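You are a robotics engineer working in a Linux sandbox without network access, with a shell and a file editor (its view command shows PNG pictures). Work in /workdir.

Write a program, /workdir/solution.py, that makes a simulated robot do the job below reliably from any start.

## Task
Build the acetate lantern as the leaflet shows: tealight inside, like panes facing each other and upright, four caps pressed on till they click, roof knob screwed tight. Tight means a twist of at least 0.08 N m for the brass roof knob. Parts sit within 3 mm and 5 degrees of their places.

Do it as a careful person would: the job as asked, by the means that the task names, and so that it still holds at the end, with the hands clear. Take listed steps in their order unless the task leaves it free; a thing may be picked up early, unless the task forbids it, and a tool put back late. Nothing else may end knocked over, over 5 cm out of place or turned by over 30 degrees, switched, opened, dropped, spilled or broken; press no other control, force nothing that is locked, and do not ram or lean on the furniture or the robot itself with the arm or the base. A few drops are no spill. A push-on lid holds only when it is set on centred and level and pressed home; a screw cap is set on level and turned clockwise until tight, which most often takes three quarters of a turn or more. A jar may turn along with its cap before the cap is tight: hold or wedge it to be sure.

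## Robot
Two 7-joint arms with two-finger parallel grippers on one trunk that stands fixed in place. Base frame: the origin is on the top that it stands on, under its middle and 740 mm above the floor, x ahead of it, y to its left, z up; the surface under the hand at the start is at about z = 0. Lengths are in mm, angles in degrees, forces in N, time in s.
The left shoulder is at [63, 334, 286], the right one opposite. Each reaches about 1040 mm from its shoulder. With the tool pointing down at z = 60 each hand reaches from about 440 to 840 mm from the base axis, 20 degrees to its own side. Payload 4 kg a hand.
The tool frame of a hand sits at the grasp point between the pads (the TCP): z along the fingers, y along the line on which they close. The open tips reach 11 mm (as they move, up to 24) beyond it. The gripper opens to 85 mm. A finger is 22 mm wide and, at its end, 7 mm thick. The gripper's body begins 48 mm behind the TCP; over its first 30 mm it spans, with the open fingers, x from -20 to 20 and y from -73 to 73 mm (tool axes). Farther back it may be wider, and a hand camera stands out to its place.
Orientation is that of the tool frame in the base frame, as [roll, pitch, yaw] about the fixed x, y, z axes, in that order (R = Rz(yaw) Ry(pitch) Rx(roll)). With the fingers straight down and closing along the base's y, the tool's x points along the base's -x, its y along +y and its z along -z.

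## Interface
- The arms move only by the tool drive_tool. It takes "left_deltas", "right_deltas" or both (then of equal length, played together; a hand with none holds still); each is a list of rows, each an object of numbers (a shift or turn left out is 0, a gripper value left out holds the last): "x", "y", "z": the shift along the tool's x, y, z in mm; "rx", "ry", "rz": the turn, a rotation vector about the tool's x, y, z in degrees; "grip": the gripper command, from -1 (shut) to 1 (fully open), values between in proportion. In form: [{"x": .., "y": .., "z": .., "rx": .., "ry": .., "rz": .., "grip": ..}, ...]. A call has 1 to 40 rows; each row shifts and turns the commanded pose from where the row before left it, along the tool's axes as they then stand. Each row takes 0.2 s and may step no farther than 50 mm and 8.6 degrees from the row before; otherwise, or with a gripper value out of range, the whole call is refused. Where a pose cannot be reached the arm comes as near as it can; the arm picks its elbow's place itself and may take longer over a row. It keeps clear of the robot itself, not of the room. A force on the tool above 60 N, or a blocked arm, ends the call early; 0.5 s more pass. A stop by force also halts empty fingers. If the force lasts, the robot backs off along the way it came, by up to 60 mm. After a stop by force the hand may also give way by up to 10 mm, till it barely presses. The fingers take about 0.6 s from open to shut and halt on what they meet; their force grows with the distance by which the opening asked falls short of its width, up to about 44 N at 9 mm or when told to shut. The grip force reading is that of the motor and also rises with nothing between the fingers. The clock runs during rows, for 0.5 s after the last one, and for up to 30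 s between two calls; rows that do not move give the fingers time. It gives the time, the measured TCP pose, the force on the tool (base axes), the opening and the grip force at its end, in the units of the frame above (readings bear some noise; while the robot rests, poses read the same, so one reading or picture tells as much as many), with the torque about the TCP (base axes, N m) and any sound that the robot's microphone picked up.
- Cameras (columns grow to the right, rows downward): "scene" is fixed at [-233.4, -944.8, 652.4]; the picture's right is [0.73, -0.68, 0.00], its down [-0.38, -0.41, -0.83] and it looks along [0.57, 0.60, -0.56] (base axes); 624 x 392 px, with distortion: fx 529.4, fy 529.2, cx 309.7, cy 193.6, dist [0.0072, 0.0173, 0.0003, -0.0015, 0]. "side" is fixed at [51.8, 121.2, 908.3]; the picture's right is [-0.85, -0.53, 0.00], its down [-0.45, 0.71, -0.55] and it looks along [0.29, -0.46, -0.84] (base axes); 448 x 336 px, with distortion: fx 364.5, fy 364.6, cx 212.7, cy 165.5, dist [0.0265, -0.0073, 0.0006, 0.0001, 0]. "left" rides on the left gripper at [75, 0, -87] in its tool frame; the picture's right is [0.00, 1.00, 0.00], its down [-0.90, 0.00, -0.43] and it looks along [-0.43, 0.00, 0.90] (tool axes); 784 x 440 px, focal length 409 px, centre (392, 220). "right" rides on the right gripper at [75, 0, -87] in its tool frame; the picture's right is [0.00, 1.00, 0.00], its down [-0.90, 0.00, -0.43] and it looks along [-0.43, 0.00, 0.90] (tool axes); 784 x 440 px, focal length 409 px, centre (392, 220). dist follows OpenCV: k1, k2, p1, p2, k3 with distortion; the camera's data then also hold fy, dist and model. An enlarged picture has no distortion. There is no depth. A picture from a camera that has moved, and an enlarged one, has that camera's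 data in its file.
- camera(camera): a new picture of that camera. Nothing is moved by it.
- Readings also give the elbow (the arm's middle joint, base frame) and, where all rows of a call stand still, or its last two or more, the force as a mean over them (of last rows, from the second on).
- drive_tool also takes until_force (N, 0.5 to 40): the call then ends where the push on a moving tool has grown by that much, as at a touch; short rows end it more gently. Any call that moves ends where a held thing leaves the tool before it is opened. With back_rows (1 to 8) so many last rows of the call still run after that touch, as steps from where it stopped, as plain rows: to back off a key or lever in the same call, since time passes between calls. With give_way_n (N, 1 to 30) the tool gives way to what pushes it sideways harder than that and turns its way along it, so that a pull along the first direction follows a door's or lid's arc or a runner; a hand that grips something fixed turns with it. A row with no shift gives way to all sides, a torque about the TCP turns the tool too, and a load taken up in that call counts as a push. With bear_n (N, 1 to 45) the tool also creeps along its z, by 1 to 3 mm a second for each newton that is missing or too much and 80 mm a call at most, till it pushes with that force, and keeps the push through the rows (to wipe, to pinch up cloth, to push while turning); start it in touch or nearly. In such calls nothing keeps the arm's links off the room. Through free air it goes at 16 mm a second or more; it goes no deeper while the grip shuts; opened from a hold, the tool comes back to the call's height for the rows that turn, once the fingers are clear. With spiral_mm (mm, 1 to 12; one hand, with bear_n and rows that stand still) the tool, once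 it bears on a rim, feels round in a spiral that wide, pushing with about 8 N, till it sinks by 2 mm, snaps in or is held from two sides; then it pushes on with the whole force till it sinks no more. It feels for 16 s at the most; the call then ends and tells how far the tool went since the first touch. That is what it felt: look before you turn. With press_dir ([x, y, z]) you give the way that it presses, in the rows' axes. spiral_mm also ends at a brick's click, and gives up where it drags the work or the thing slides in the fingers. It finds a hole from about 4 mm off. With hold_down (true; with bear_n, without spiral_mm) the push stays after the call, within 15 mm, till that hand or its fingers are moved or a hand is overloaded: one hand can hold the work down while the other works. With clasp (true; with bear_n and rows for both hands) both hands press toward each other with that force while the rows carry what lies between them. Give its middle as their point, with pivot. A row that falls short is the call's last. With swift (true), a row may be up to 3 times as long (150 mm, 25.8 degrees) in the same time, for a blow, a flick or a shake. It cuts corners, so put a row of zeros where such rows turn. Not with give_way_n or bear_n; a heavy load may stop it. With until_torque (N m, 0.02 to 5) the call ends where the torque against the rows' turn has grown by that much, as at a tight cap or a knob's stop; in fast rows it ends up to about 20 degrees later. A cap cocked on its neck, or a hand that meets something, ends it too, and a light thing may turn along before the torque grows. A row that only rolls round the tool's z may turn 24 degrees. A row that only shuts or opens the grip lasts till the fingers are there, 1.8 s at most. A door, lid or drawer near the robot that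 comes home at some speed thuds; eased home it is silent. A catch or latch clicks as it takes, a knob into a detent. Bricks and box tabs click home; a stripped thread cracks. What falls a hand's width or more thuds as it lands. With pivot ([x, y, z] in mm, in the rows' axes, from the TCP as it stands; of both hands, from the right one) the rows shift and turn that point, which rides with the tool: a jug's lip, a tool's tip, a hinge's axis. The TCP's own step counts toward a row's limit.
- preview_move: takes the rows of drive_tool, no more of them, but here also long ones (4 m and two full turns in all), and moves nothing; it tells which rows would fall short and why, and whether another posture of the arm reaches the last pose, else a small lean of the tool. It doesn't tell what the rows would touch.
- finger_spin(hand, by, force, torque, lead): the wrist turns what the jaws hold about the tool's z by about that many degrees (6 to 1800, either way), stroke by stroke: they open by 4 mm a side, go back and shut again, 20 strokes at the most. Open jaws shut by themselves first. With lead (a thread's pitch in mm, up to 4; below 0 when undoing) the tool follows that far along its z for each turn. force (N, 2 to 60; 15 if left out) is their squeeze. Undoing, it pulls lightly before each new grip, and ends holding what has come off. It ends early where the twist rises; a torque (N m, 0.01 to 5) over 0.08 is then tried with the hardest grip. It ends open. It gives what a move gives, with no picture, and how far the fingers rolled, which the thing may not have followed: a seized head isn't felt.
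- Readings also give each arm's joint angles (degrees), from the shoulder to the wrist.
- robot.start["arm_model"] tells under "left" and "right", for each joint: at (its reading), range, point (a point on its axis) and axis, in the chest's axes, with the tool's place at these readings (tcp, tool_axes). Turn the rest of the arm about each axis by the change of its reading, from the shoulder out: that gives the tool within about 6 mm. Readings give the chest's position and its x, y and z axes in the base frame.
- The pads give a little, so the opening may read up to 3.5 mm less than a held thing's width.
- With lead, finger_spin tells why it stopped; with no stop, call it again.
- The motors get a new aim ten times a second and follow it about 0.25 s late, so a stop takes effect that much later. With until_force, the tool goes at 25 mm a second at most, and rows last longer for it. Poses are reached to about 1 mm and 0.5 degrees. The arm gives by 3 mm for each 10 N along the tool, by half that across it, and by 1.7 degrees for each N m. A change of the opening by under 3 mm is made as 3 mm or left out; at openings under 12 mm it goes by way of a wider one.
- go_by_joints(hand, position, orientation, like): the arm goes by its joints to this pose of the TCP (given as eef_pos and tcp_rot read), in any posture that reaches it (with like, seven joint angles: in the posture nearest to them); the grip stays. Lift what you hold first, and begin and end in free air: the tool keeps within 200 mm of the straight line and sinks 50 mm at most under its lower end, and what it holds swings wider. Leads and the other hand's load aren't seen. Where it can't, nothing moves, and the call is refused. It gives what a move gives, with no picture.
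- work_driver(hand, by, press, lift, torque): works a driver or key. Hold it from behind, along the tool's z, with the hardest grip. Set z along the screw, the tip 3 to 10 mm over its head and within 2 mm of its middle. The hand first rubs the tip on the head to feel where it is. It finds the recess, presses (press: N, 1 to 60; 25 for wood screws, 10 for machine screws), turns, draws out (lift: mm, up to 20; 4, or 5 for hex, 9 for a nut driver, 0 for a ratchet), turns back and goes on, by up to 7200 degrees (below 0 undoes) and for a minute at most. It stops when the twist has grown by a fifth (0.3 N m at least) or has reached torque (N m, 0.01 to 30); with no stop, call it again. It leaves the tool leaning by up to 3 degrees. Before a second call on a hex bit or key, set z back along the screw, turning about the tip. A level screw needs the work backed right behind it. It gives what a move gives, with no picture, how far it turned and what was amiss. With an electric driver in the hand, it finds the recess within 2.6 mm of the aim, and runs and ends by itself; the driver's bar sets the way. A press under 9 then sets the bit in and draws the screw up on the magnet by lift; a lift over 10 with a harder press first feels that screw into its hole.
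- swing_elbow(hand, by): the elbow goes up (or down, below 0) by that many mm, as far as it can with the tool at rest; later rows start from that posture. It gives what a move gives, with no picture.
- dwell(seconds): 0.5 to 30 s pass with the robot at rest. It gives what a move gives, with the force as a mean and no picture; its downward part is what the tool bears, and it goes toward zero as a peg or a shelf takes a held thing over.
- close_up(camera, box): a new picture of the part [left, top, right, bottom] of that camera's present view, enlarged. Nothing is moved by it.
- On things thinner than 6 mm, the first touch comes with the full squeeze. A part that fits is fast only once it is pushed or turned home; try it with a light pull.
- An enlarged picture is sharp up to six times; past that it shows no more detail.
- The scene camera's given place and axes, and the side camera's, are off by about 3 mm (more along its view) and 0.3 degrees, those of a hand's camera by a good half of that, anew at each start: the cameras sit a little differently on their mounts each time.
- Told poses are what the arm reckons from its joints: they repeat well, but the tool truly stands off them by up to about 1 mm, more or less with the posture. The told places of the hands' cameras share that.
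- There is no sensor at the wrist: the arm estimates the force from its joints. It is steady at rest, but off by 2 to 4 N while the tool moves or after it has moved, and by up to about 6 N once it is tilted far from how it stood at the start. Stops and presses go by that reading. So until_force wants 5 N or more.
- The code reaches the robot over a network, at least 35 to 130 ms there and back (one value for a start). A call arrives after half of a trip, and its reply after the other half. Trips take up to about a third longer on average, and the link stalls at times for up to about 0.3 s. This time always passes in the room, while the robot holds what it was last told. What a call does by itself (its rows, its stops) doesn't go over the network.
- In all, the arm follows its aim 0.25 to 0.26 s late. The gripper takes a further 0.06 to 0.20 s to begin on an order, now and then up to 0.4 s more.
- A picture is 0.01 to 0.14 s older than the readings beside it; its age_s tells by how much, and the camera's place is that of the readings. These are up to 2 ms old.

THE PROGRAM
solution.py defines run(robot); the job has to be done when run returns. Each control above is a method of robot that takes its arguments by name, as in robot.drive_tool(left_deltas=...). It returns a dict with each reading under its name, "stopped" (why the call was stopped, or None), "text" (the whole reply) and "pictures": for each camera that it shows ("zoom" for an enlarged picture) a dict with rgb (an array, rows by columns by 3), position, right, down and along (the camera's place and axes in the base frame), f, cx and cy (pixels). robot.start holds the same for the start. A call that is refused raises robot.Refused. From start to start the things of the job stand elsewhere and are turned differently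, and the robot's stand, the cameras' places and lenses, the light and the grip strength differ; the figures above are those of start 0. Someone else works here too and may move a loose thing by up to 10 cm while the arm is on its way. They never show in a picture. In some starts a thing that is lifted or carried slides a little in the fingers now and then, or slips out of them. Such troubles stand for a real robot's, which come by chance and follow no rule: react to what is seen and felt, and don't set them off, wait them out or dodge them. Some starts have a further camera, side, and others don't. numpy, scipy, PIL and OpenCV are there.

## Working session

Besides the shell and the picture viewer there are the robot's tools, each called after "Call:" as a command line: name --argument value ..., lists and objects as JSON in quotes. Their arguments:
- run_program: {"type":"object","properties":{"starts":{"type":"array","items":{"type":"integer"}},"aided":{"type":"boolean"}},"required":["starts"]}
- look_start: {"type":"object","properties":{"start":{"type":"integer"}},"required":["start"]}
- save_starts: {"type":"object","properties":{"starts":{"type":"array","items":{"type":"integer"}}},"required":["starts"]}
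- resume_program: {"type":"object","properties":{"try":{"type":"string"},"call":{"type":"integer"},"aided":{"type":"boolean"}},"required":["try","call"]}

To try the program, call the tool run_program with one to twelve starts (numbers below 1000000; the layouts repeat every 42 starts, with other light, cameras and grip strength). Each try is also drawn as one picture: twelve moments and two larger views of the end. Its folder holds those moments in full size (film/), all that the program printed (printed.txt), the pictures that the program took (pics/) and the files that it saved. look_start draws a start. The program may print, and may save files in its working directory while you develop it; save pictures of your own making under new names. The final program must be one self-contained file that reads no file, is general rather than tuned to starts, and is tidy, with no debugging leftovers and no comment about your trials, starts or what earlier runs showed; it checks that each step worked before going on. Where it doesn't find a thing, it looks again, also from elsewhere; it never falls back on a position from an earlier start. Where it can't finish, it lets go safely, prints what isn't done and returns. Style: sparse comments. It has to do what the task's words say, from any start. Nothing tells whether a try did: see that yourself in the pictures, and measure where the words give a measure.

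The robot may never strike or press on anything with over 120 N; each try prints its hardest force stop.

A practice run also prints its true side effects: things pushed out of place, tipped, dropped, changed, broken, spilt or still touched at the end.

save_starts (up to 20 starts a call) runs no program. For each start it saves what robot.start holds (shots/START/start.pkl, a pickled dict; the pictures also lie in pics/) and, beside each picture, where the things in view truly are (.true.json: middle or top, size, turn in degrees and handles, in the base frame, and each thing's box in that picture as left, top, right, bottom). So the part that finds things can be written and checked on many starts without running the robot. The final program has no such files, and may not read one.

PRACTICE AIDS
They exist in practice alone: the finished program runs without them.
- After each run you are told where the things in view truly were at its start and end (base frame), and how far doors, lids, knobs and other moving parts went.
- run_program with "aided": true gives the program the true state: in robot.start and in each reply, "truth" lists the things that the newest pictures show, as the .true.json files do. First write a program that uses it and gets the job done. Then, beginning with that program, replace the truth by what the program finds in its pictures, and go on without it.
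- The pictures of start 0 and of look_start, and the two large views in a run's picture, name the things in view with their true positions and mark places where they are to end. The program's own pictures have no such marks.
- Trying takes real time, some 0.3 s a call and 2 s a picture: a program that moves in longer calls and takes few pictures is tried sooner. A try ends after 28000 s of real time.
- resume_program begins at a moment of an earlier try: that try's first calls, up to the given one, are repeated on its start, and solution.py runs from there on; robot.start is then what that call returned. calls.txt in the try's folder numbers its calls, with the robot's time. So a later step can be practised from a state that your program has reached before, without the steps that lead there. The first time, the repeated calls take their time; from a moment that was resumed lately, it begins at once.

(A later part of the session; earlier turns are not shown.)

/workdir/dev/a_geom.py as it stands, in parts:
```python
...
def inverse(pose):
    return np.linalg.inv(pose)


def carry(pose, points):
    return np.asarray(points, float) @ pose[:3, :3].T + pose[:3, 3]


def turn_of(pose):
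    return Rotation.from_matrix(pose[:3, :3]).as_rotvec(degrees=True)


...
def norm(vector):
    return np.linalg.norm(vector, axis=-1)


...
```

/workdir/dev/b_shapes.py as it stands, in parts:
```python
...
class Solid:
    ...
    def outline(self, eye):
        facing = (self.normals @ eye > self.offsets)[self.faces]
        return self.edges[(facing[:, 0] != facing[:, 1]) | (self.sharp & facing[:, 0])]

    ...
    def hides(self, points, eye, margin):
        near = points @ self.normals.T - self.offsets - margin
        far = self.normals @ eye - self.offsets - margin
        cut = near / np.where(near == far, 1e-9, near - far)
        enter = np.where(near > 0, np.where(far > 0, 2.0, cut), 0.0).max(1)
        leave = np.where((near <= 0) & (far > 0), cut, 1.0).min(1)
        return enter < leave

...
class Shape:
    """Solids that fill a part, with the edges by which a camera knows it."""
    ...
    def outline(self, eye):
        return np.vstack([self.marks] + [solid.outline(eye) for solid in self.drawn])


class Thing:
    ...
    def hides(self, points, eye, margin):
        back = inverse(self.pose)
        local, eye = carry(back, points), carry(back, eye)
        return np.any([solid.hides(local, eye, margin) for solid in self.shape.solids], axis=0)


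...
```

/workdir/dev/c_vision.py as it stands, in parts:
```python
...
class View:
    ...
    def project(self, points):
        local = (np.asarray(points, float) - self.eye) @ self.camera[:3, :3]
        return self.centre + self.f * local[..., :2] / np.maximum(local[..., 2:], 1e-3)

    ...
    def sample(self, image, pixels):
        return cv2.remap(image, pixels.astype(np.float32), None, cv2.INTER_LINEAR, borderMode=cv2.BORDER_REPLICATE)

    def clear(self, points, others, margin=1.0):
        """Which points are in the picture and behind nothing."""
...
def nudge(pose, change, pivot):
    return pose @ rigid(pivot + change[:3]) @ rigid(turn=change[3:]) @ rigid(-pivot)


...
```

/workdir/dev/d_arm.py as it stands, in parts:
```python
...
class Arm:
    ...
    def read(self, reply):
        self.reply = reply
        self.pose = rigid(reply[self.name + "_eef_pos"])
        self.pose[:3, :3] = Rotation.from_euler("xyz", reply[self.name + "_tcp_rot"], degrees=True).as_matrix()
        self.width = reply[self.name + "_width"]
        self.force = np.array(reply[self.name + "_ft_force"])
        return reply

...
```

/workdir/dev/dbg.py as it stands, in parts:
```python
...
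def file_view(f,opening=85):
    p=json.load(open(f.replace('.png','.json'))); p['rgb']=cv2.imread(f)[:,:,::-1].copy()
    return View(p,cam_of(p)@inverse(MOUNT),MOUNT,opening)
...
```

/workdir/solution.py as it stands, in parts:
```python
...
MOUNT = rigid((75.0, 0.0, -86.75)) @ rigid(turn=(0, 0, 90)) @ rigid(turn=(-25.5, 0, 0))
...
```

View /tmp/m.png

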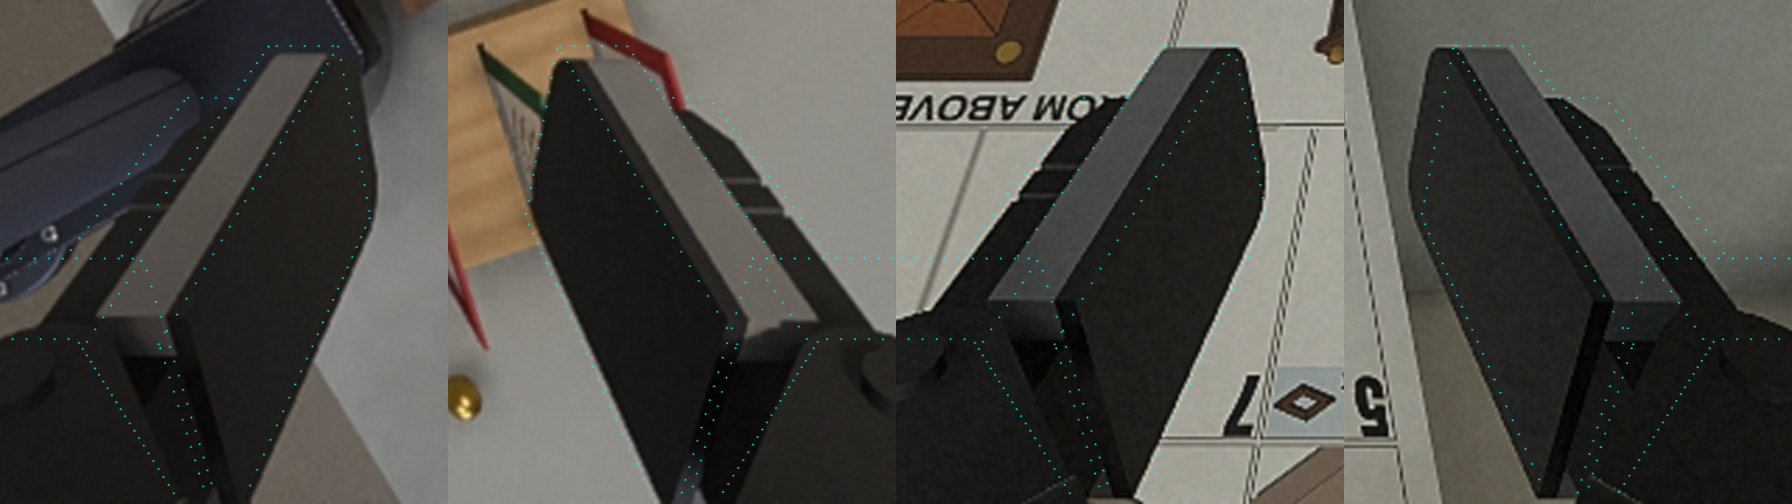

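```bash
cd /workdir; cat > dev/dims.py <<'E'
def refine_dims(make,dims,cases,doubt,rounds=4,fing=True,pivot=(0,0,0),prior=3.0,quiet=False):
    """cases: list of dict(views=[...],pose=T,others=[]) ; pose0 is the prior mean"""
    names=list(dims); x=np.array([dims[n] for n in names],float); x0=x.copy(); doubt=np.array(doubt,float)+1e-4; pivot=np.array(pivot,float)
    for c in cases: c.setdefault('pose0',c['pose'].copy()); c.setdefault('total',np.zeros(6))
    for rnd in range(rounds):
      for width in ((3.,2.,1.3) if rnd==0 else (1.3,1.0)):
        shape=make(**dict(zip(names,x))); alts=[make(**dict(zip(names,x+0.01*e))) for e in np.eye(len(x))]
        H=np.eye(len(x))/prior**2; g=(x0-x)/prior**2; back=[]
        for c in cases:
            t=Thing(shape,c['pose']); JJ=[];rr=[];ww=[]
            for v in c['views']:
                eye=carry(inverse(t.pose),v.eye); edges=shape.outline(eye)
                ends=v.project(carry(t.pose,edges)); L=np.minimum(norm(ends[:,1]-ends[:,0]),1500)/4
                m=np.arange(.5,L.sum()); wh=np.searchsorted(np.cumsum(L),m); sh=((np.cumsum(L)[wh]-m)/L[wh])[:,None]
                pts=lambda e:e[wh,0]*(1-sh)+e[wh,1]*sh
                P=pts(edges); W=carry(t.pose,P); ok=v.clear(W,[v.fingers]*fing+c.get('others',[])); ok[ok]=~t.hides(W[ok],v.eye,-.05)
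                if ok.sum()<5: continue
                px=v.project(W); tg=(ends[wh,1]-ends[wh,0]); tg/=norm(tg)[:,None]+1e-9; nm=tg[:,::-1]*[1,-1]
                mv=[np.broadcast_to(a,P.shape) for a in np.eye(3)]+[np.cross(np.radians(a),P-pivot) for a in np.eye(3)]
                for a in alts:
                    e=a.outline(eye); mv.append((pts(e)-P)*100 if e.shape==edges.shape else P*0)
                J=np.stack([((v.project(carry(t.pose,P+.01*q))-px)*nm).sum(1)*100 for q in mv],1)
                line=px[:,None]+nm[:,None]*np.arange(-8,9)[:,None]; im=cv2.GaussianBlur(v.rgb.astype(np.float32),(0,0),.7)
                col=np.mean([v.sample(im,line+tg[:,None]*k) for k in(-2,0,2)],0); C=norm(col[:,2:]-col[:,:-2])
                l,mid,r=C[:,:-2],C[:,1:-1],C[:,2:]; pk=(mid>l)&(mid>=r)&(mid>5)
                off=np.arange(-6,7)+np.where(pk,.5*(l-r)/np.minimum(l-2*mid+r,-1e-6),0); near=pk*mid/(mid+15)*np.exp(-.5*(off/width)**2)
                b=near.argmax(1); JJ.append(J[ok]); rr.append(off[np.arange(len(b)),b][ok]); ww.append(near.max(1)[ok])
            if not JJ: continue
            J,r,w=np.vstack(JJ),np.concatenate(rr),np.concatenate(ww); A=J.T@(J*w[:,None]); b=J.T@(w*r)
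            App=A[:6,:6]+np.diag(doubt**-2.); bp=b[:6]-c['total']/doubt**2
            K=np.linalg.solve(App,np.c_[A[:6,6:],bp]); H+=A[6:,6:]-A[6:,:6]@K[:,:-1]; g+=b[6:]-A[6:,:6]@K[:,-1]; back.append((c,K)); c['share']=(w>.15).mean(); c['rms']=np.sqrt((w*r*r).sum()/w.sum())
        dx=np.linalg.solve(H,g); x=x+dx
        for c,K in back:
            d=K[:,-1]-K[:,:-1]@dx; c['pose']=nudge(c['pose'],d,pivot); c['total']=c['total']+d
    sd=np.sqrt(np.diag(np.linalg.inv(H)))
    print({n:f'{a:.2f}±{s:.2f}' for n,a,s in zip(names,x,sd)},'share %.2f rms %.2f'%(np.mean([c.get('share',0) for c in cases]),np.mean([c.get('rms',0) for c in cases])))
    return dict(zip(names,x))
E
cat > dev/t5.py <<'E'
for f in 'a_geom b_shapes c_vision dbg dims'.split(): exec(open(f'dev/{f}.py').read())
def pads(top=10.,tip=11.,far=-10.5,inner=44.3,outer=49.5,rear=-26.5,face=42.6):
    L=[((top,43.3,11),(top,49,11)),((7,face,tip),(-7,face,tip)),((far,face,6),(far,face,-24)),
       ((11,inner,8),(11,inner,-25)),((11,outer,8),(11,outer,-25)),((11,45,rear),(11,49,rear))]
    return Shape('pads',[box((0,1),(0,1),(-900,-901))],[np.array(L),np.array(L)*[1,-1,1]],drawn=[])
cases=[]
for s in range(44):
    for h in('left','right'):
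        v=file_view(f'shots/{s}/pics/000_{h}.png'); t=Thing(pads(),v.tool)
        sh=fit(t,[v],(2,2,3,.2,.2,.2),{0:4,1:4,2:6},pivot=(75,0,-87),own_fingers=False)
        d=inverse(v.tool)@t.pose; tot=np.r_[carry(d,(75,0,-87))-(75,0,-87),turn_of(d)]
        cases.append(dict(views=[v],pose=t.pose,total=tot,s=s,h=h,first=sh))
D=refine_dims(pads,dict(top=10.,tip=11.,far=-10.5,inner=44.3,outer=49.5,rear=-26.5),cases,(1.5,1.5,2.5,.3,.3,.3),fing=False,pivot=(75,0,-87),rounds=5)
T=np.array([c['total'] for c in cases]); Tc=np.c_[T[:,:3]@MOUNT[:3,:3],T[:,3:]@MOUNT[:3,:3]]
print(T.mean(0),T.std(0)); print('cam frame',Tc.mean(0),Tc.std(0))
print([(c['s'],c['h'],round(c['share'],2)) for c in cases if c['share']<0.75])
for c,t in list(zip(cases,Tc))[:8]: print(c['s'],c['h'],t,c['share'])
E
python3 dev/t5.py
```

```text
{'top': '9.07±0.22', 'tip': '11.57±0.26', 'far': '-10.84±0.14', 'inner': '44.10±0.10', 'outer': '49.20±0.11', 'rear': '-25.80±0.29'} share 0.99 rms 0.16
[ 0.12  0.01 -0.03  0.01 -0.08 -0.  ] [1.38 1.01 2.08 0.1  0.08 0.1 ]
cam frame [ 0.01 -0.09 -0.08 -0.08 -0.01 -0.01] [1.01 0.96 2.3  0.08 0.09 0.1 ]
[]
0 left [ 1.12 -1.24 -0.98 -0.19 -0.07  0.01] 0.985
0 right [ 0.23 -1.91  2.96  0.01 -0.09 -0.02] 1.0
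1 left [-0.58 -0.88  2.63 -0.05 -0.06  0.05] 1.0
1 right [ 0.64 -0.32  0.88 -0.07 -0.02  0.07] 1.0
2 left [ 1.01 -0.96 -0.37  0.09 -0.12 -0.05] 0.99
2 right [-2.66  1.1  -1.83 -0.17 -0.11 -0.04] 1.0
3 left [ 0.08 -0.09 -0.17 -0.06  0.1   0.12] 0.964824120603015
3 right [ 0.57 -0.43  0.93 -0.18  0.11  0.16] 0.9848484848484849
```

```bash
cd /workdir; ls; ls dev; wc -l dev/*.py; cat dev/a_geom.py dev/b_shapes.py
```

```text
dev
mont.py
pics
plot_layouts.py
runs
shots
solution.py
start0
truth_tab.py
a_geom.py
b_shapes.py
base0.py
base1.py
c_vision.py
d_arm.py
dbg.py
dims.py
t0.py
t1.py
t2.py
t3.py
t4.py
t5.py
   81 dev/a_geom.py
  174 dev/b_shapes.py
   28 dev/base0.py
   33 dev/base1.py
  140 dev/c_vision.py
  127 dev/d_arm.py
   19 dev/dbg.py
   37 dev/dims.py
   26 dev/t0.py
   14 dev/t1.py
    8 dev/t2.py
   15 dev/t3.py
    8 dev/t4.py
   17 dev/t5.py
  727 total
"""Builds the acetate lantern: tealight, posts, panes, top frame, caps, roof and knob.

Lengths are in mm and angles in degrees; poses are 4 x 4 matrices in the base frame.
"""
import itertools

import cv2
import numpy as np
from scipy.spatial.transform import Rotation

UP = np.array([0.0, 0.0, 1.0])


class Trouble(Exception):
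    """A step went wrong; it may be tried again."""


# ---------------------------------------------------------------- geometry

def rigid(shift=(0, 0, 0), turn=(0, 0, 0)):
    pose = np.eye(4)
    pose[:3, :3] = Rotation.from_rotvec(turn, degrees=True).as_matrix()
    pose[:3, 3] = shift
    return pose


def upright(x, y, z=0.0, yaw=0.0):
    return rigid((x, y, z), (0, 0, yaw))


def tool_pose(point, yaw, lean=0.0):
    """Fingers down, the camera towards yaw; a positive lean lowers the camera's side."""
    return upright(*point, yaw) @ rigid(turn=(0, lean, 0)) @ rigid(turn=(180, 0, 0))


def shifted(pose, by):
    return rigid(by) @ pose


def inverse(pose):
    return np.linalg.inv(pose)


def carry(pose, points):
    return np.asarray(points, float) @ pose[:3, :3].T + pose[:3, 3]


def turn_of(pose):
    return Rotation.from_matrix(pose[:3, :3]).as_rotvec(degrees=True)


def yaw_of(pose):
    return np.degrees(np.arctan2(pose[1, 0], pose[0, 0]))


def lean_of(pose):
    return -np.degrees(np.arcsin(pose[2, 0]))


def tilt_of(pose):
    return np.degrees(np.arccos(min(1.0, abs(pose[2, 2]))))


def wrap(angle, period=360.0):
    return (angle + period / 2) % period - period / 2


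def norm(vector):
    return np.linalg.norm(vector, axis=-1)


def apart(a, b):
    """Level distance between two poses."""
    return norm(a[:2, 3] - b[:2, 3])


def between(a, b, step=45.0, turn=8.0):
    """Evenly spaced poses that lead from a to b."""
    rotation, shift = turn_of(inverse(a) @ b), b[:3, 3] - a[:3, 3]
    count = max(1, int(np.ceil(max(norm(shift) / step, norm(rotation) / turn))))
    return [shifted(a @ rigid(turn=rotation * i / count), shift * i / count) for i in range(1, count + 1)]


# ---------------------------------------------------------------- shapes

class Solid:
    """A convex body, given as a stack of polygons."""

    def __init__(self, rings):
        rings = np.array(rings, float)
        levels, sides = rings.shape[:2]
        ahead = np.roll(rings, -1, axis=1)
        walls = np.cross(ahead[:-1] - rings[:-1], rings[1:] - rings[:-1]).reshape(-1, 3)
        self.normals = np.vstack([walls / norm(walls)[:, None], -UP, UP])
        self.offsets = (self.normals * np.vstack([rings[:-1].reshape(-1, 3), rings[0, 0], rings[-1, 0]])).sum(1)
        wall = np.arange(len(walls)).reshape(levels - 1, sides)
        below = np.vstack([np.full(sides, len(walls)), wall])
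        above = np.vstack([wall, np.full(sides, len(walls) + 1)])
        self.edges = np.vstack([np.stack([rings, ahead], 2).reshape(-1, 2, 3),
                                np.stack([rings[:-1], rings[1:]], 2).reshape(-1, 2, 3)])
        self.faces = np.c_[np.r_[below.ravel(), wall.ravel()], np.r_[above.ravel(), np.roll(wall, 1, 1).ravel()]]
        self.sharp = (self.normals[self.faces[:, 0]] * self.normals[self.faces[:, 1]]).sum(1) < 0.5
        self.corners = rings.reshape(-1, 3)

    def outline(self, eye):
        facing = (self.normals @ eye > self.offsets)[self.faces]
        return self.edges[(facing[:, 0] != facing[:, 1]) | (self.sharp & facing[:, 0])]

    def distance(self, points):
        return (points @ self.normals.T - self.offsets).max(-1)

    def hides(self, points, eye, margin):
        near = points @ self.normals.T - self.offsets - margin
        far = self.normals @ eye - self.offsets - margin
        cut = near / np.where(near == far, 1e-9, near - far)
        enter = np.where(near > 0, np.where(far > 0, 2.0, cut), 0.0).max(1)
        leave = np.where((near <= 0) & (far > 0), cut, 1.0).min(1)
        return enter < leave

    def skin(self, spacing):
        """Points along the edges."""
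        return np.vstack([np.linspace(a, b, int(norm(b - a) / spacing) + 2) for a, b in self.edges])


def rectangle(xs, ys, z):
    (x0, x1), (y0, y1) = sorted(xs), sorted(ys)
    return [(x0, y0, z), (x1, y0, z), (x1, y1, z), (x0, y1, z)]


def square(half, z, x=0.0, y=0.0):
    return rectangle((x - half, x + half), (y - half, y + half), z)


def circle(radius, z, x=0.0, y=0.0, sides=24):
    angles = np.linspace(0, 2 * np.pi, sides, endpoint=False)
    return np.c_[x + radius * np.cos(angles), y + radius * np.sin(angles), np.full(sides, z)]


def box(xs, ys, zs):
    return Solid([rectangle(xs, ys, z) for z in sorted(zs)])


def prism(*profile):
    return Solid([square(half, z) for half, z in profile])


def turned(*profile, sides=24):
    return Solid([circle(radius, z, sides=sides) for radius, z in profile])


def loop(polygon):
    polygon = np.array(polygon, float)
    return np.stack([polygon, np.roll(polygon, -1, 0)], 1)


def quarters(points):
    return [carry(upright(0, 0, 0, yaw), points) for yaw in (0, 90, 180, 270)]


class Shape:
    """Solids that fill a part, with the edges by which a camera knows it."""

    def __init__(self, name, solids, marks=(), drawn=None, colour=None, symmetry=None):
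        self.name, self.solids, self.colour, self.symmetry = name, solids, colour, symmetry
        self.drawn = solids if drawn is None else drawn
        self.marks = np.vstack([np.zeros((0, 2, 3)), *marks])
        self.corners = np.vstack([solid.corners for solid in solids])
        self.height = self.corners[:, 2].max()
        self.radius = norm(self.corners[:, :2]).max()

    def outline(self, eye):
        return np.vstack([self.marks] + [solid.outline(eye) for solid in self.drawn])


class Thing:
    def __init__(self, shape, pose):
        self.shape, self.pose = shape, pose

    @property
    def place(self):
        return self.pose[:3, 3]

    def distance(self, points):
        local = carry(inverse(self.pose), points)
        return np.min([solid.distance(local) for solid in self.shape.solids], axis=0)

    def hides(self, points, eye, margin):
        back = inverse(self.pose)
        local, eye = carry(back, points), carry(back, eye)
        return np.any([solid.hides(local, eye, margin) for solid in self.shape.solids], axis=0)


PITCH = 48.0            # posts and panes stand this far from the lantern's middle
DECK = 25.0             # top of the base
SOCKET = 12.0           # depth of a post's socket
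POST_LENGTH = 114.0     # without its pin
EAVES = DECK - SOCKET + POST_LENGTH
RACK_TOP = 18.0
CORNERS = np.array(quarters((PITCH, PITCH, 0)))

BASE = Shape("base", [prism((68, 0), (68, DECK)), turned((22.5, DECK), (22.5, 33))],
             [loop(circle(20, 33))] + [loop(square(9.8, DECK, x, y)) for x, y, _ in CORNERS],
             colour="brown", symmetry=90)
TEALIGHT = Shape("tealight", [turned((18, 0), (19, 1), (19, 18.8), (18, 20)),
                              turned((3.2, 20), (4.6, 24.5), (3.2, 31), (0.7, 36), sides=12)], colour="white")
POST = Shape("post", [prism((9, 0), (9, POST_LENGTH)), turned((4, POST_LENGTH), (4, 125), sides=16),
                      turned((2.6, 125), (2.6, 131.5), (1.6, 133), sides=16)],
             quarters([((9, y, SOCKET), (9, y, POST_LENGTH)) for y in (-1.7, 1.7)]
                      + [((9, y, POST_LENGTH), (5, y, POST_LENGTH)) for y in (-1.7, 1.7)]),
             colour="brown", symmetry=90)
PANES = {colour: Shape(colour + " pane", [box((-42.5, 42.5), (-1.1, 1.1), (0, 101))],
                       [loop([(x, y, z) for x, z in ((-33, 10), (33, 10), (33, 91), (-33, 91))]) for y in (-1.1, 1.1)],
                       colour=colour, symmetry=180) for colour in ("green", "red")}
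FRAME = Shape("top frame", [box((-64, 64), (33, 64), (0, 10)), box((-64, 64), (-64, -33), (0, 10)),
                            box((33, 64), (-64, 64), (0, 10)), box((-64, -33), (-64, 64), (0, 10))],
              [loop(square(33, z)) for z in (0, 10)] + [loop(circle(5, 10, x, y, 12)) for x, y, _ in CORNERS],
              drawn=[prism((64, 0), (64, 10))], colour="brown", symmetry=90)
CAP = Shape("cap", [turned((8.5, 0.3), (8.5, 10), (7.7, 13), (5.3, 15.6), (2, 17))], colour="gold")
ROOF = Shape("roof", [prism((37, 5), (37, 8), (11.5, 33)), prism((32, 0), (32, 5)), prism((10, 33), (10, 49.5)),
                      turned((3, 49.5), (3, 60), (2, 61), sides=12)],
             quarters([((37, 37, 8), (11.5, 11.5, 33))]), colour="copper", symmetry=90)
KNOB = Shape("knob", [turned((12.8, 0.3), (12.8, 16.3), (6.5, 20)),
                      turned((6.5, 20), (7.3, 24), (6.3, 26), (2, 30), sides=16)], colour="gold")
POST_RACK = Shape("post rack", [box((-90, 90), (-21, 21), (0, RACK_TOP))], colour="pine", symmetry=180)
PANE_RACK = Shape("pane rack", [box((-92, 92), (-52, 52), (0, RACK_TOP))], colour="pine", symmetry=180)

# the hand camera in the tool frame: columns are the picture's right, its down and the view
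MOUNT = rigid((75.0, 0.0, -86.75)) @ rigid(turn=(0, 0, 90)) @ rigid(turn=(-25.5, 0, 0))


def finger_tip(opening):
    """How far the finger tips reach beyond the TCP."""
    return np.sqrt(57.15 ** 2 - (opening / 2 - 5.4) ** 2) - 32.9


def fingers(opening):
    half, tip = opening / 2, finger_tip(opening)
    solids = []
    for side in (-1, 1):
        def span(inner, outer):
            return side * inner, side * outer
        solids += [box((-11, 11), span(half, half + 7), (tip - 38, tip)),
                   box((-9, 9), span(half + 7, half + 13), (tip - 38, tip - 6)),
                   Solid([rectangle((-20, 20), span(4, max(67, half + 31)), -72),
                          rectangle((-19, 19), span(half, half + 33), tip - 45)]),
                   box((-18, 18), span(half, half + 16), (tip - 45, tip - 37))]
    return solids


def hand(opening):
    return Shape("hand", fingers(opening) + [
        box((-20, 20), (-67, 67), (-88, -66)), box((-20, 20), (-20, 20), (-66, -48)),
        turned((39, -142), (39, -88), sides=8), turned((48, -340), (48, -142), sides=8),
        box((-58, -30), (-16, 16), (-122, -85)), box((68, 104), (-16, 16), (-116, -78)),
        box((40, 83), (-49, 49), (-176, -134))])
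```

```bash
cd /workdir; cat dev/c_vision.py dev/d_arm.py
```

```text
# ---------------------------------------------------------------- fitting shapes to pictures

class View:
    """A hand camera's picture, with the tool's pose at that moment."""

    def __init__(self, picture, tool, mount, opening):
        self.rgb = picture["rgb"]
        self.f, self.centre = picture["f"], np.array([picture["cx"], picture["cy"]]) - 0.5
        self.size = np.array(self.rgb.shape[1::-1])
        self.tool, self.opening = tool, opening
        self.fingers = Thing(Shape("fingers", fingers(opening)), tool)
        self.seat(mount)

    def seat(self, mount):
        self.camera = self.tool @ mount
        self.eye = self.camera[:3, 3]

    def depth(self, points):
        return (points - self.eye) @ self.camera[:3, 2]

    def project(self, points):
        local = (np.asarray(points, float) - self.eye) @ self.camera[:3, :3]
        return self.centre + self.f * local[..., :2] / np.maximum(local[..., 2:], 1e-3)

    def inside(self, pixels, margin=0):
        return ((pixels >= margin) & (pixels <= self.size - 1 - margin)).all(-1)

    def ground(self, pixels, height):
        """Where the rays through pixels meet a level plane."""
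        flat = (np.asarray(pixels, float) - self.centre) / self.f
        rays = flat @ self.camera[:3, :2].T + self.camera[:3, 2]
        return self.eye + rays * (height - self.eye[2]) / np.minimum(rays[..., 2:], -1e-3)

    def sample(self, image, pixels):
        return cv2.remap(image, pixels.astype(np.float32), None, cv2.INTER_LINEAR, borderMode=cv2.BORDER_REPLICATE)

    def clear(self, points, others, margin=1.0):
        """Which points are in the picture and behind nothing."""
        seen = self.inside(self.project(points), 3)
        for thing in others:
            if seen.any() and np.ptp(np.clip(self.project(carry(thing.pose, thing.shape.corners)), 0, self.size),
                                     axis=0).all():
                seen[seen] = ~thing.hides(points[seen], self.eye, margin)
        return seen


def edge_points(thing, view, others, spacing):
    """Points on the thing's edges that the view should show, and the edges' directions, in the thing's frame."""
    eye = carry(inverse(thing.pose), view.eye)
    edges = thing.shape.outline(eye)
    ends = view.project(carry(thing.pose, edges))
    lengths = np.minimum(norm(ends[:, 1] - ends[:, 0]), 1500) / spacing
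    marks = np.arange(0.5, lengths.sum())
    which = np.searchsorted(np.cumsum(lengths), marks)
    share = (np.cumsum(lengths)[which] - marks) / lengths[which]
    along = edges[which, 1] - edges[which, 0]
    points = edges[which, 0] + along * share[:, None]
    world = carry(thing.pose, points)
    seen = view.clear(world, others)
    seen[seen] = ~thing.hides(world[seen], view.eye, -0.05)
    return points[seen], along[seen] / norm(along[seen])[:, None]


def edge_profiles(thing, view, others, pivot, span):
    """Contrast across each expected edge, and how the edge moves (px) with each of the pose's six numbers."""
    points, along = edge_points(thing, view, others, 5)
    if not len(points):
        return np.zeros((0, 2 * span + 1)), np.zeros((0, 6))
    pixels = view.project(carry(thing.pose, points))
    tangent = view.project(carry(thing.pose, points + 0.1 * along)) - pixels
    tangent /= norm(tangent)[:, None] + 1e-12
    normal = tangent[:, ::-1] * [1, -1]
    moves = [np.broadcast_to(axis, points.shape) for axis in np.eye(3)]
    moves += [np.cross(np.radians(axis), points - pivot) for axis in np.eye(3)]
    slopes = np.stack([((view.project(carry(thing.pose, points + 0.01 * move)) - pixels) * normal).sum(1) * 100
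                       for move in moves], 1)
    line = pixels[:, None] + normal[:, None] * np.arange(-span - 1, span + 2)[:, None]
    image = cv2.GaussianBlur(view.rgb.astype(np.float32), (0, 0), 0.7)
    colours = np.mean([view.sample(image, line + tangent[:, None] * k) for k in (-2, 0, 2)], axis=0)
    return norm(colours[:, 2:] - colours[:, :-2]), slopes


def nudge(pose, change, pivot):
    return pose @ rigid(pivot + change[:3]) @ rigid(turn=change[3:]) @ rigid(-pivot)


def fit(thing, views, doubt, search=None, others=(), pivot=(0, 0, 0), own_fingers=True):
    """Moves the thing's pose until its edges lie on the views' edges; returns the share of them that was found.

    doubt: how far each of x, y, z and the turns about them may be off, in the thing's frame and about pivot.
    search: {index: range} of those that are scanned first.
    """
    pivot, doubt, total = np.array(pivot, float), np.array(doubt, float) + 1e-4, np.zeros(6)

    def gather(span):
        parts = [edge_profiles(thing, view, [view.fingers] * own_fingers + [t for t in others if t is not thing],
                               pivot, span) for view in views]
        return np.vstack([p[0] for p in parts]), np.vstack([p[1] for p in parts])

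    if search:
        slopes = gather(1)[1]
        if len(slopes) < 12:
            return 0.0
        rates = np.percentile(np.abs(slopes), 90, axis=0)
        span = int(min(90, norm(np.array([rates[i] * reach for i, reach in search.items()])) + 3))
        contrast, slopes = gather(span)
        axes = [np.linspace(-search[i], search[i], 2 * int(min(15, search[i] * rates[i] / 1.5 + 1)) + 1)
                if i in search else [0.0] for i in range(6)]
        coarse = max(rates[i] * (axes[i][1] - axes[i][0]) for i in search)
        grid = np.stack(np.meshgrid(*axes), -1).reshape(-1, 6).astype(np.float32)
        merit = cv2.dilate((contrast / (contrast + 12)).astype(np.float32), np.ones((1, int(coarse / 2) * 2 + 1)))
        merit = cv2.GaussianBlur(merit, (5, 1), 1.0)
        scores = np.zeros(len(grid))
        for k in range(0, len(slopes), max(1, len(slopes) // 300)):
            scores += merit[k, np.clip(grid @ slopes[k].astype(np.float32) + span + 0.5, 0, 2 * span).astype(int)]
        total = grid[np.argmax(scores * (1 - 0.002 * ((grid / doubt) ** 2).sum(1)))].astype(float)
        thing.pose = nudge(thing.pose, total, pivot)

    share = 0.0
    for width in (3.0, 1.6, 1.0):
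        contrast, slopes = gather(7)
        if len(slopes) < 12:
            return 0.0
        left, middle, right = contrast[:, :-2], contrast[:, 1:-1], contrast[:, 2:]
        peak = (middle > left) & (middle >= right) & (middle > 5)
        offsets = np.arange(-6, 7) + np.where(peak, 0.5 * (left - right) / np.minimum(left - 2 * middle + right, -1e-6), 0)
        strength = peak * middle / (middle + 15)
        change = np.zeros(6)
        for _ in range(6):
            near = strength * np.exp(-0.5 * ((offsets - (slopes @ change)[:, None]) / width) ** 2)
            best = near.argmax(1)
            weights, targets = near.max(1), offsets[np.arange(len(best)), best]
            change = np.linalg.solve(slopes.T @ (slopes * weights[:, None]) + np.diag(doubt ** -2),
                                     slopes.T @ (weights * targets) - total / doubt ** 2)
        total = total + change
        thing.pose = nudge(thing.pose, change, pivot)
        share = float((weights > 0.15).mean())
    return share


# ---------------------------------------------------------------- arms

class Arm:
    """One arm: its reach, its commanded pose, its moves and its camera."""

    def __init__(self, robot, name):
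        self.robot, self.name = robot, name
        model = robot.start["arm_model"][name]
        points = np.array(model["point"]) + robot.start["chest position"]
        self.shoulder = np.array([*points[0][:2], points[1][2]])
        self.upper, self.fore = norm(points[3] - points[1]), norm(points[5] - points[3])
        self.reach_of_hand = norm(np.array(model["tcp"]) - model["point"][5])
        self.sense = -np.sign(model["axis"][0][2])
        self.outward = np.sign(self.shoulder[1])
        self.read(robot.start)
        self.aim = self.pose
        self.mount = MOUNT
        self.parked = False

    def read(self, reply):
        self.reply = reply
        self.pose = rigid(reply[self.name + "_eef_pos"])
        self.pose[:3, :3] = Rotation.from_euler("xyz", reply[self.name + "_tcp_rot"], degrees=True).as_matrix()
        self.width = reply[self.name + "_width"]
        self.force = np.array(reply[self.name + "_ft_force"])
        return reply

    def posture(self, pose):
        """Joint angles with the elbow straight up, or None beyond the arm's length."""
        wrist = pose[:3, 3] - self.reach_of_hand * pose[:3, 2] - self.shoulder
        span = norm(wrist)
        if not self.upper - self.fore < span < self.upper + self.fore:
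            return None
        elbow = np.arccos((span ** 2 - self.upper ** 2 - self.fore ** 2) / (2 * self.upper * self.fore))
        pitch = np.arccos(wrist[2] / span) - np.arcsin(self.fore * np.sin(elbow) / span)
        heading = np.arctan2(wrist[1], wrist[0])
        m = Rotation.from_euler("ZY", [heading, pitch + elbow]).as_matrix().T @ pose[:3, :3]
        return np.degrees([-heading, pitch, 0, elbow, -np.arctan2(m[1, 2], m[0, 2]),
                           np.arccos(np.clip(m[2, 2], -1, 1)), np.arctan2(-m[2, 1], m[2, 0])])

    def slack(self, pose):
        """Degrees left to the nearest end of a joint's comfortable range; below 0 if out of reach."""
        q = self.posture(pose)
        if q is None:
            return -90.0
        return min(142 - q[3], q[3] - 24, 110 - q[5], q[5] - 14, 152 - abs(q[6]), 135 - abs(q[0]))

    def around(self, heading, radius, height, lean=0.0):
        angle = np.radians(heading)
        return tool_pose((*(self.shoulder[:2] + radius * np.array([np.cos(angle), np.sin(angle)])), height),
                         heading, lean)

    def rows(self, poses, opening=None):
        rows, before = [], self.aim
        for pose in poses:
            step = inverse(before) @ pose
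            rows.append(dict(zip(("x", "y", "z", "rx", "ry", "rz"), map(float, [*step[:3, 3], *turn_of(step)]))))
            before = pose
        if opening is not None:
            rows[0]["grip"] = float(np.clip(opening / 42.5 - 1, -1, 1))
        return rows

    def drive(self, poses, opening=None, **options):
        """Plays the poses as rows; tells why it stopped, or None."""
        self.parked = False
        for first in range(0, len(poses), 40):
            batch = poses[first:first + 40]
            reply = self.read(self.robot.drive_tool(**{self.name + "_deltas": self.rows(batch, opening)}, **options))
            stopped = reply["stopped"]
            if stopped and "row's line" in stopped:
                way = batch[-1][:3, 3] - self.aim[:3, 3]
                way /= norm(way) + 1e-9
                self.aim = shifted(batch[-1], way * (way @ (self.pose[:3, 3] - batch[-1][:3, 3])))
            elif stopped or "bear_n" in options:
                self.aim = self.pose
            elif norm(self.pose[:3, 3] - batch[-1][:3, 3]) > 6:
                self.aim, stopped = self.pose, "the arm fell short"
            else:
                self.aim = batch[-1]
            if stopped:
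                return stopped
        return None

    def follow(self, poses, opening=None):
        stopped = self.drive(poses, opening)
        if stopped:
            raise Trouble(f"the {self.name} arm stopped: {stopped}")

    def move(self, pose, opening=None, step=45.0):
        self.follow(between(self.aim, pose, step), opening)

    def feel(self, pose, force, step=5.0):
        """Moves until it touches something; tells whether it did."""
        return self.drive(between(self.aim, pose, step), until_force=force) is not None

    def grip(self, opening):
        self.drive([self.aim], opening)
        return self.width

    def jump(self, pose):
        """Goes to a pose by the joints and so takes up the elbow-up posture."""
        like = self.posture(pose) * [self.sense, 1, 1, 1, self.sense, 1, self.sense]
        angles = Rotation.from_matrix(pose[:3, :3]).as_euler("xyz", degrees=True)
        reply = self.read(self.robot.go_by_joints(hand=self.name, position=pose[:3, 3].tolist(),
                                                  orientation=angles.tolist(), like=like.tolist()))
        self.aim = self.pose if reply["stopped"] else pose

    def arc(self, start, end):
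        """Poses that swing round the shoulder from start to end without passing the wrist's stop."""
        def polar(pose):
            offset = pose[:2, 3] - self.shoulder[:2]
            heading = np.degrees(np.arctan2(offset[1], offset[0]))
            roll = (self.posture(pose) if self.posture(pose) is not None else np.zeros(7))[6]
            twist = wrap(heading - yaw_of(pose) - roll) + roll
            return np.array([heading, norm(offset), pose[2, 3], twist, lean_of(pose)])

        def place(heading, radius, height, twist, lean):
            return tool_pose(self.around(heading, radius, height)[:3, 3], heading - twist, lean)

        a, b = polar(start), polar(end)
        for count in range(1, 99):
            poses = [start] + [place(*(a + (b - a) * i / count)) for i in range(1, count)] + [end]
            if abs(b[3] - a[3]) < 30 * count and all(len(between(p, q)) == 1 for p, q in zip(poses, poses[1:])):
                return poses[1:]
        raise Trouble("no way round the shoulder")
```

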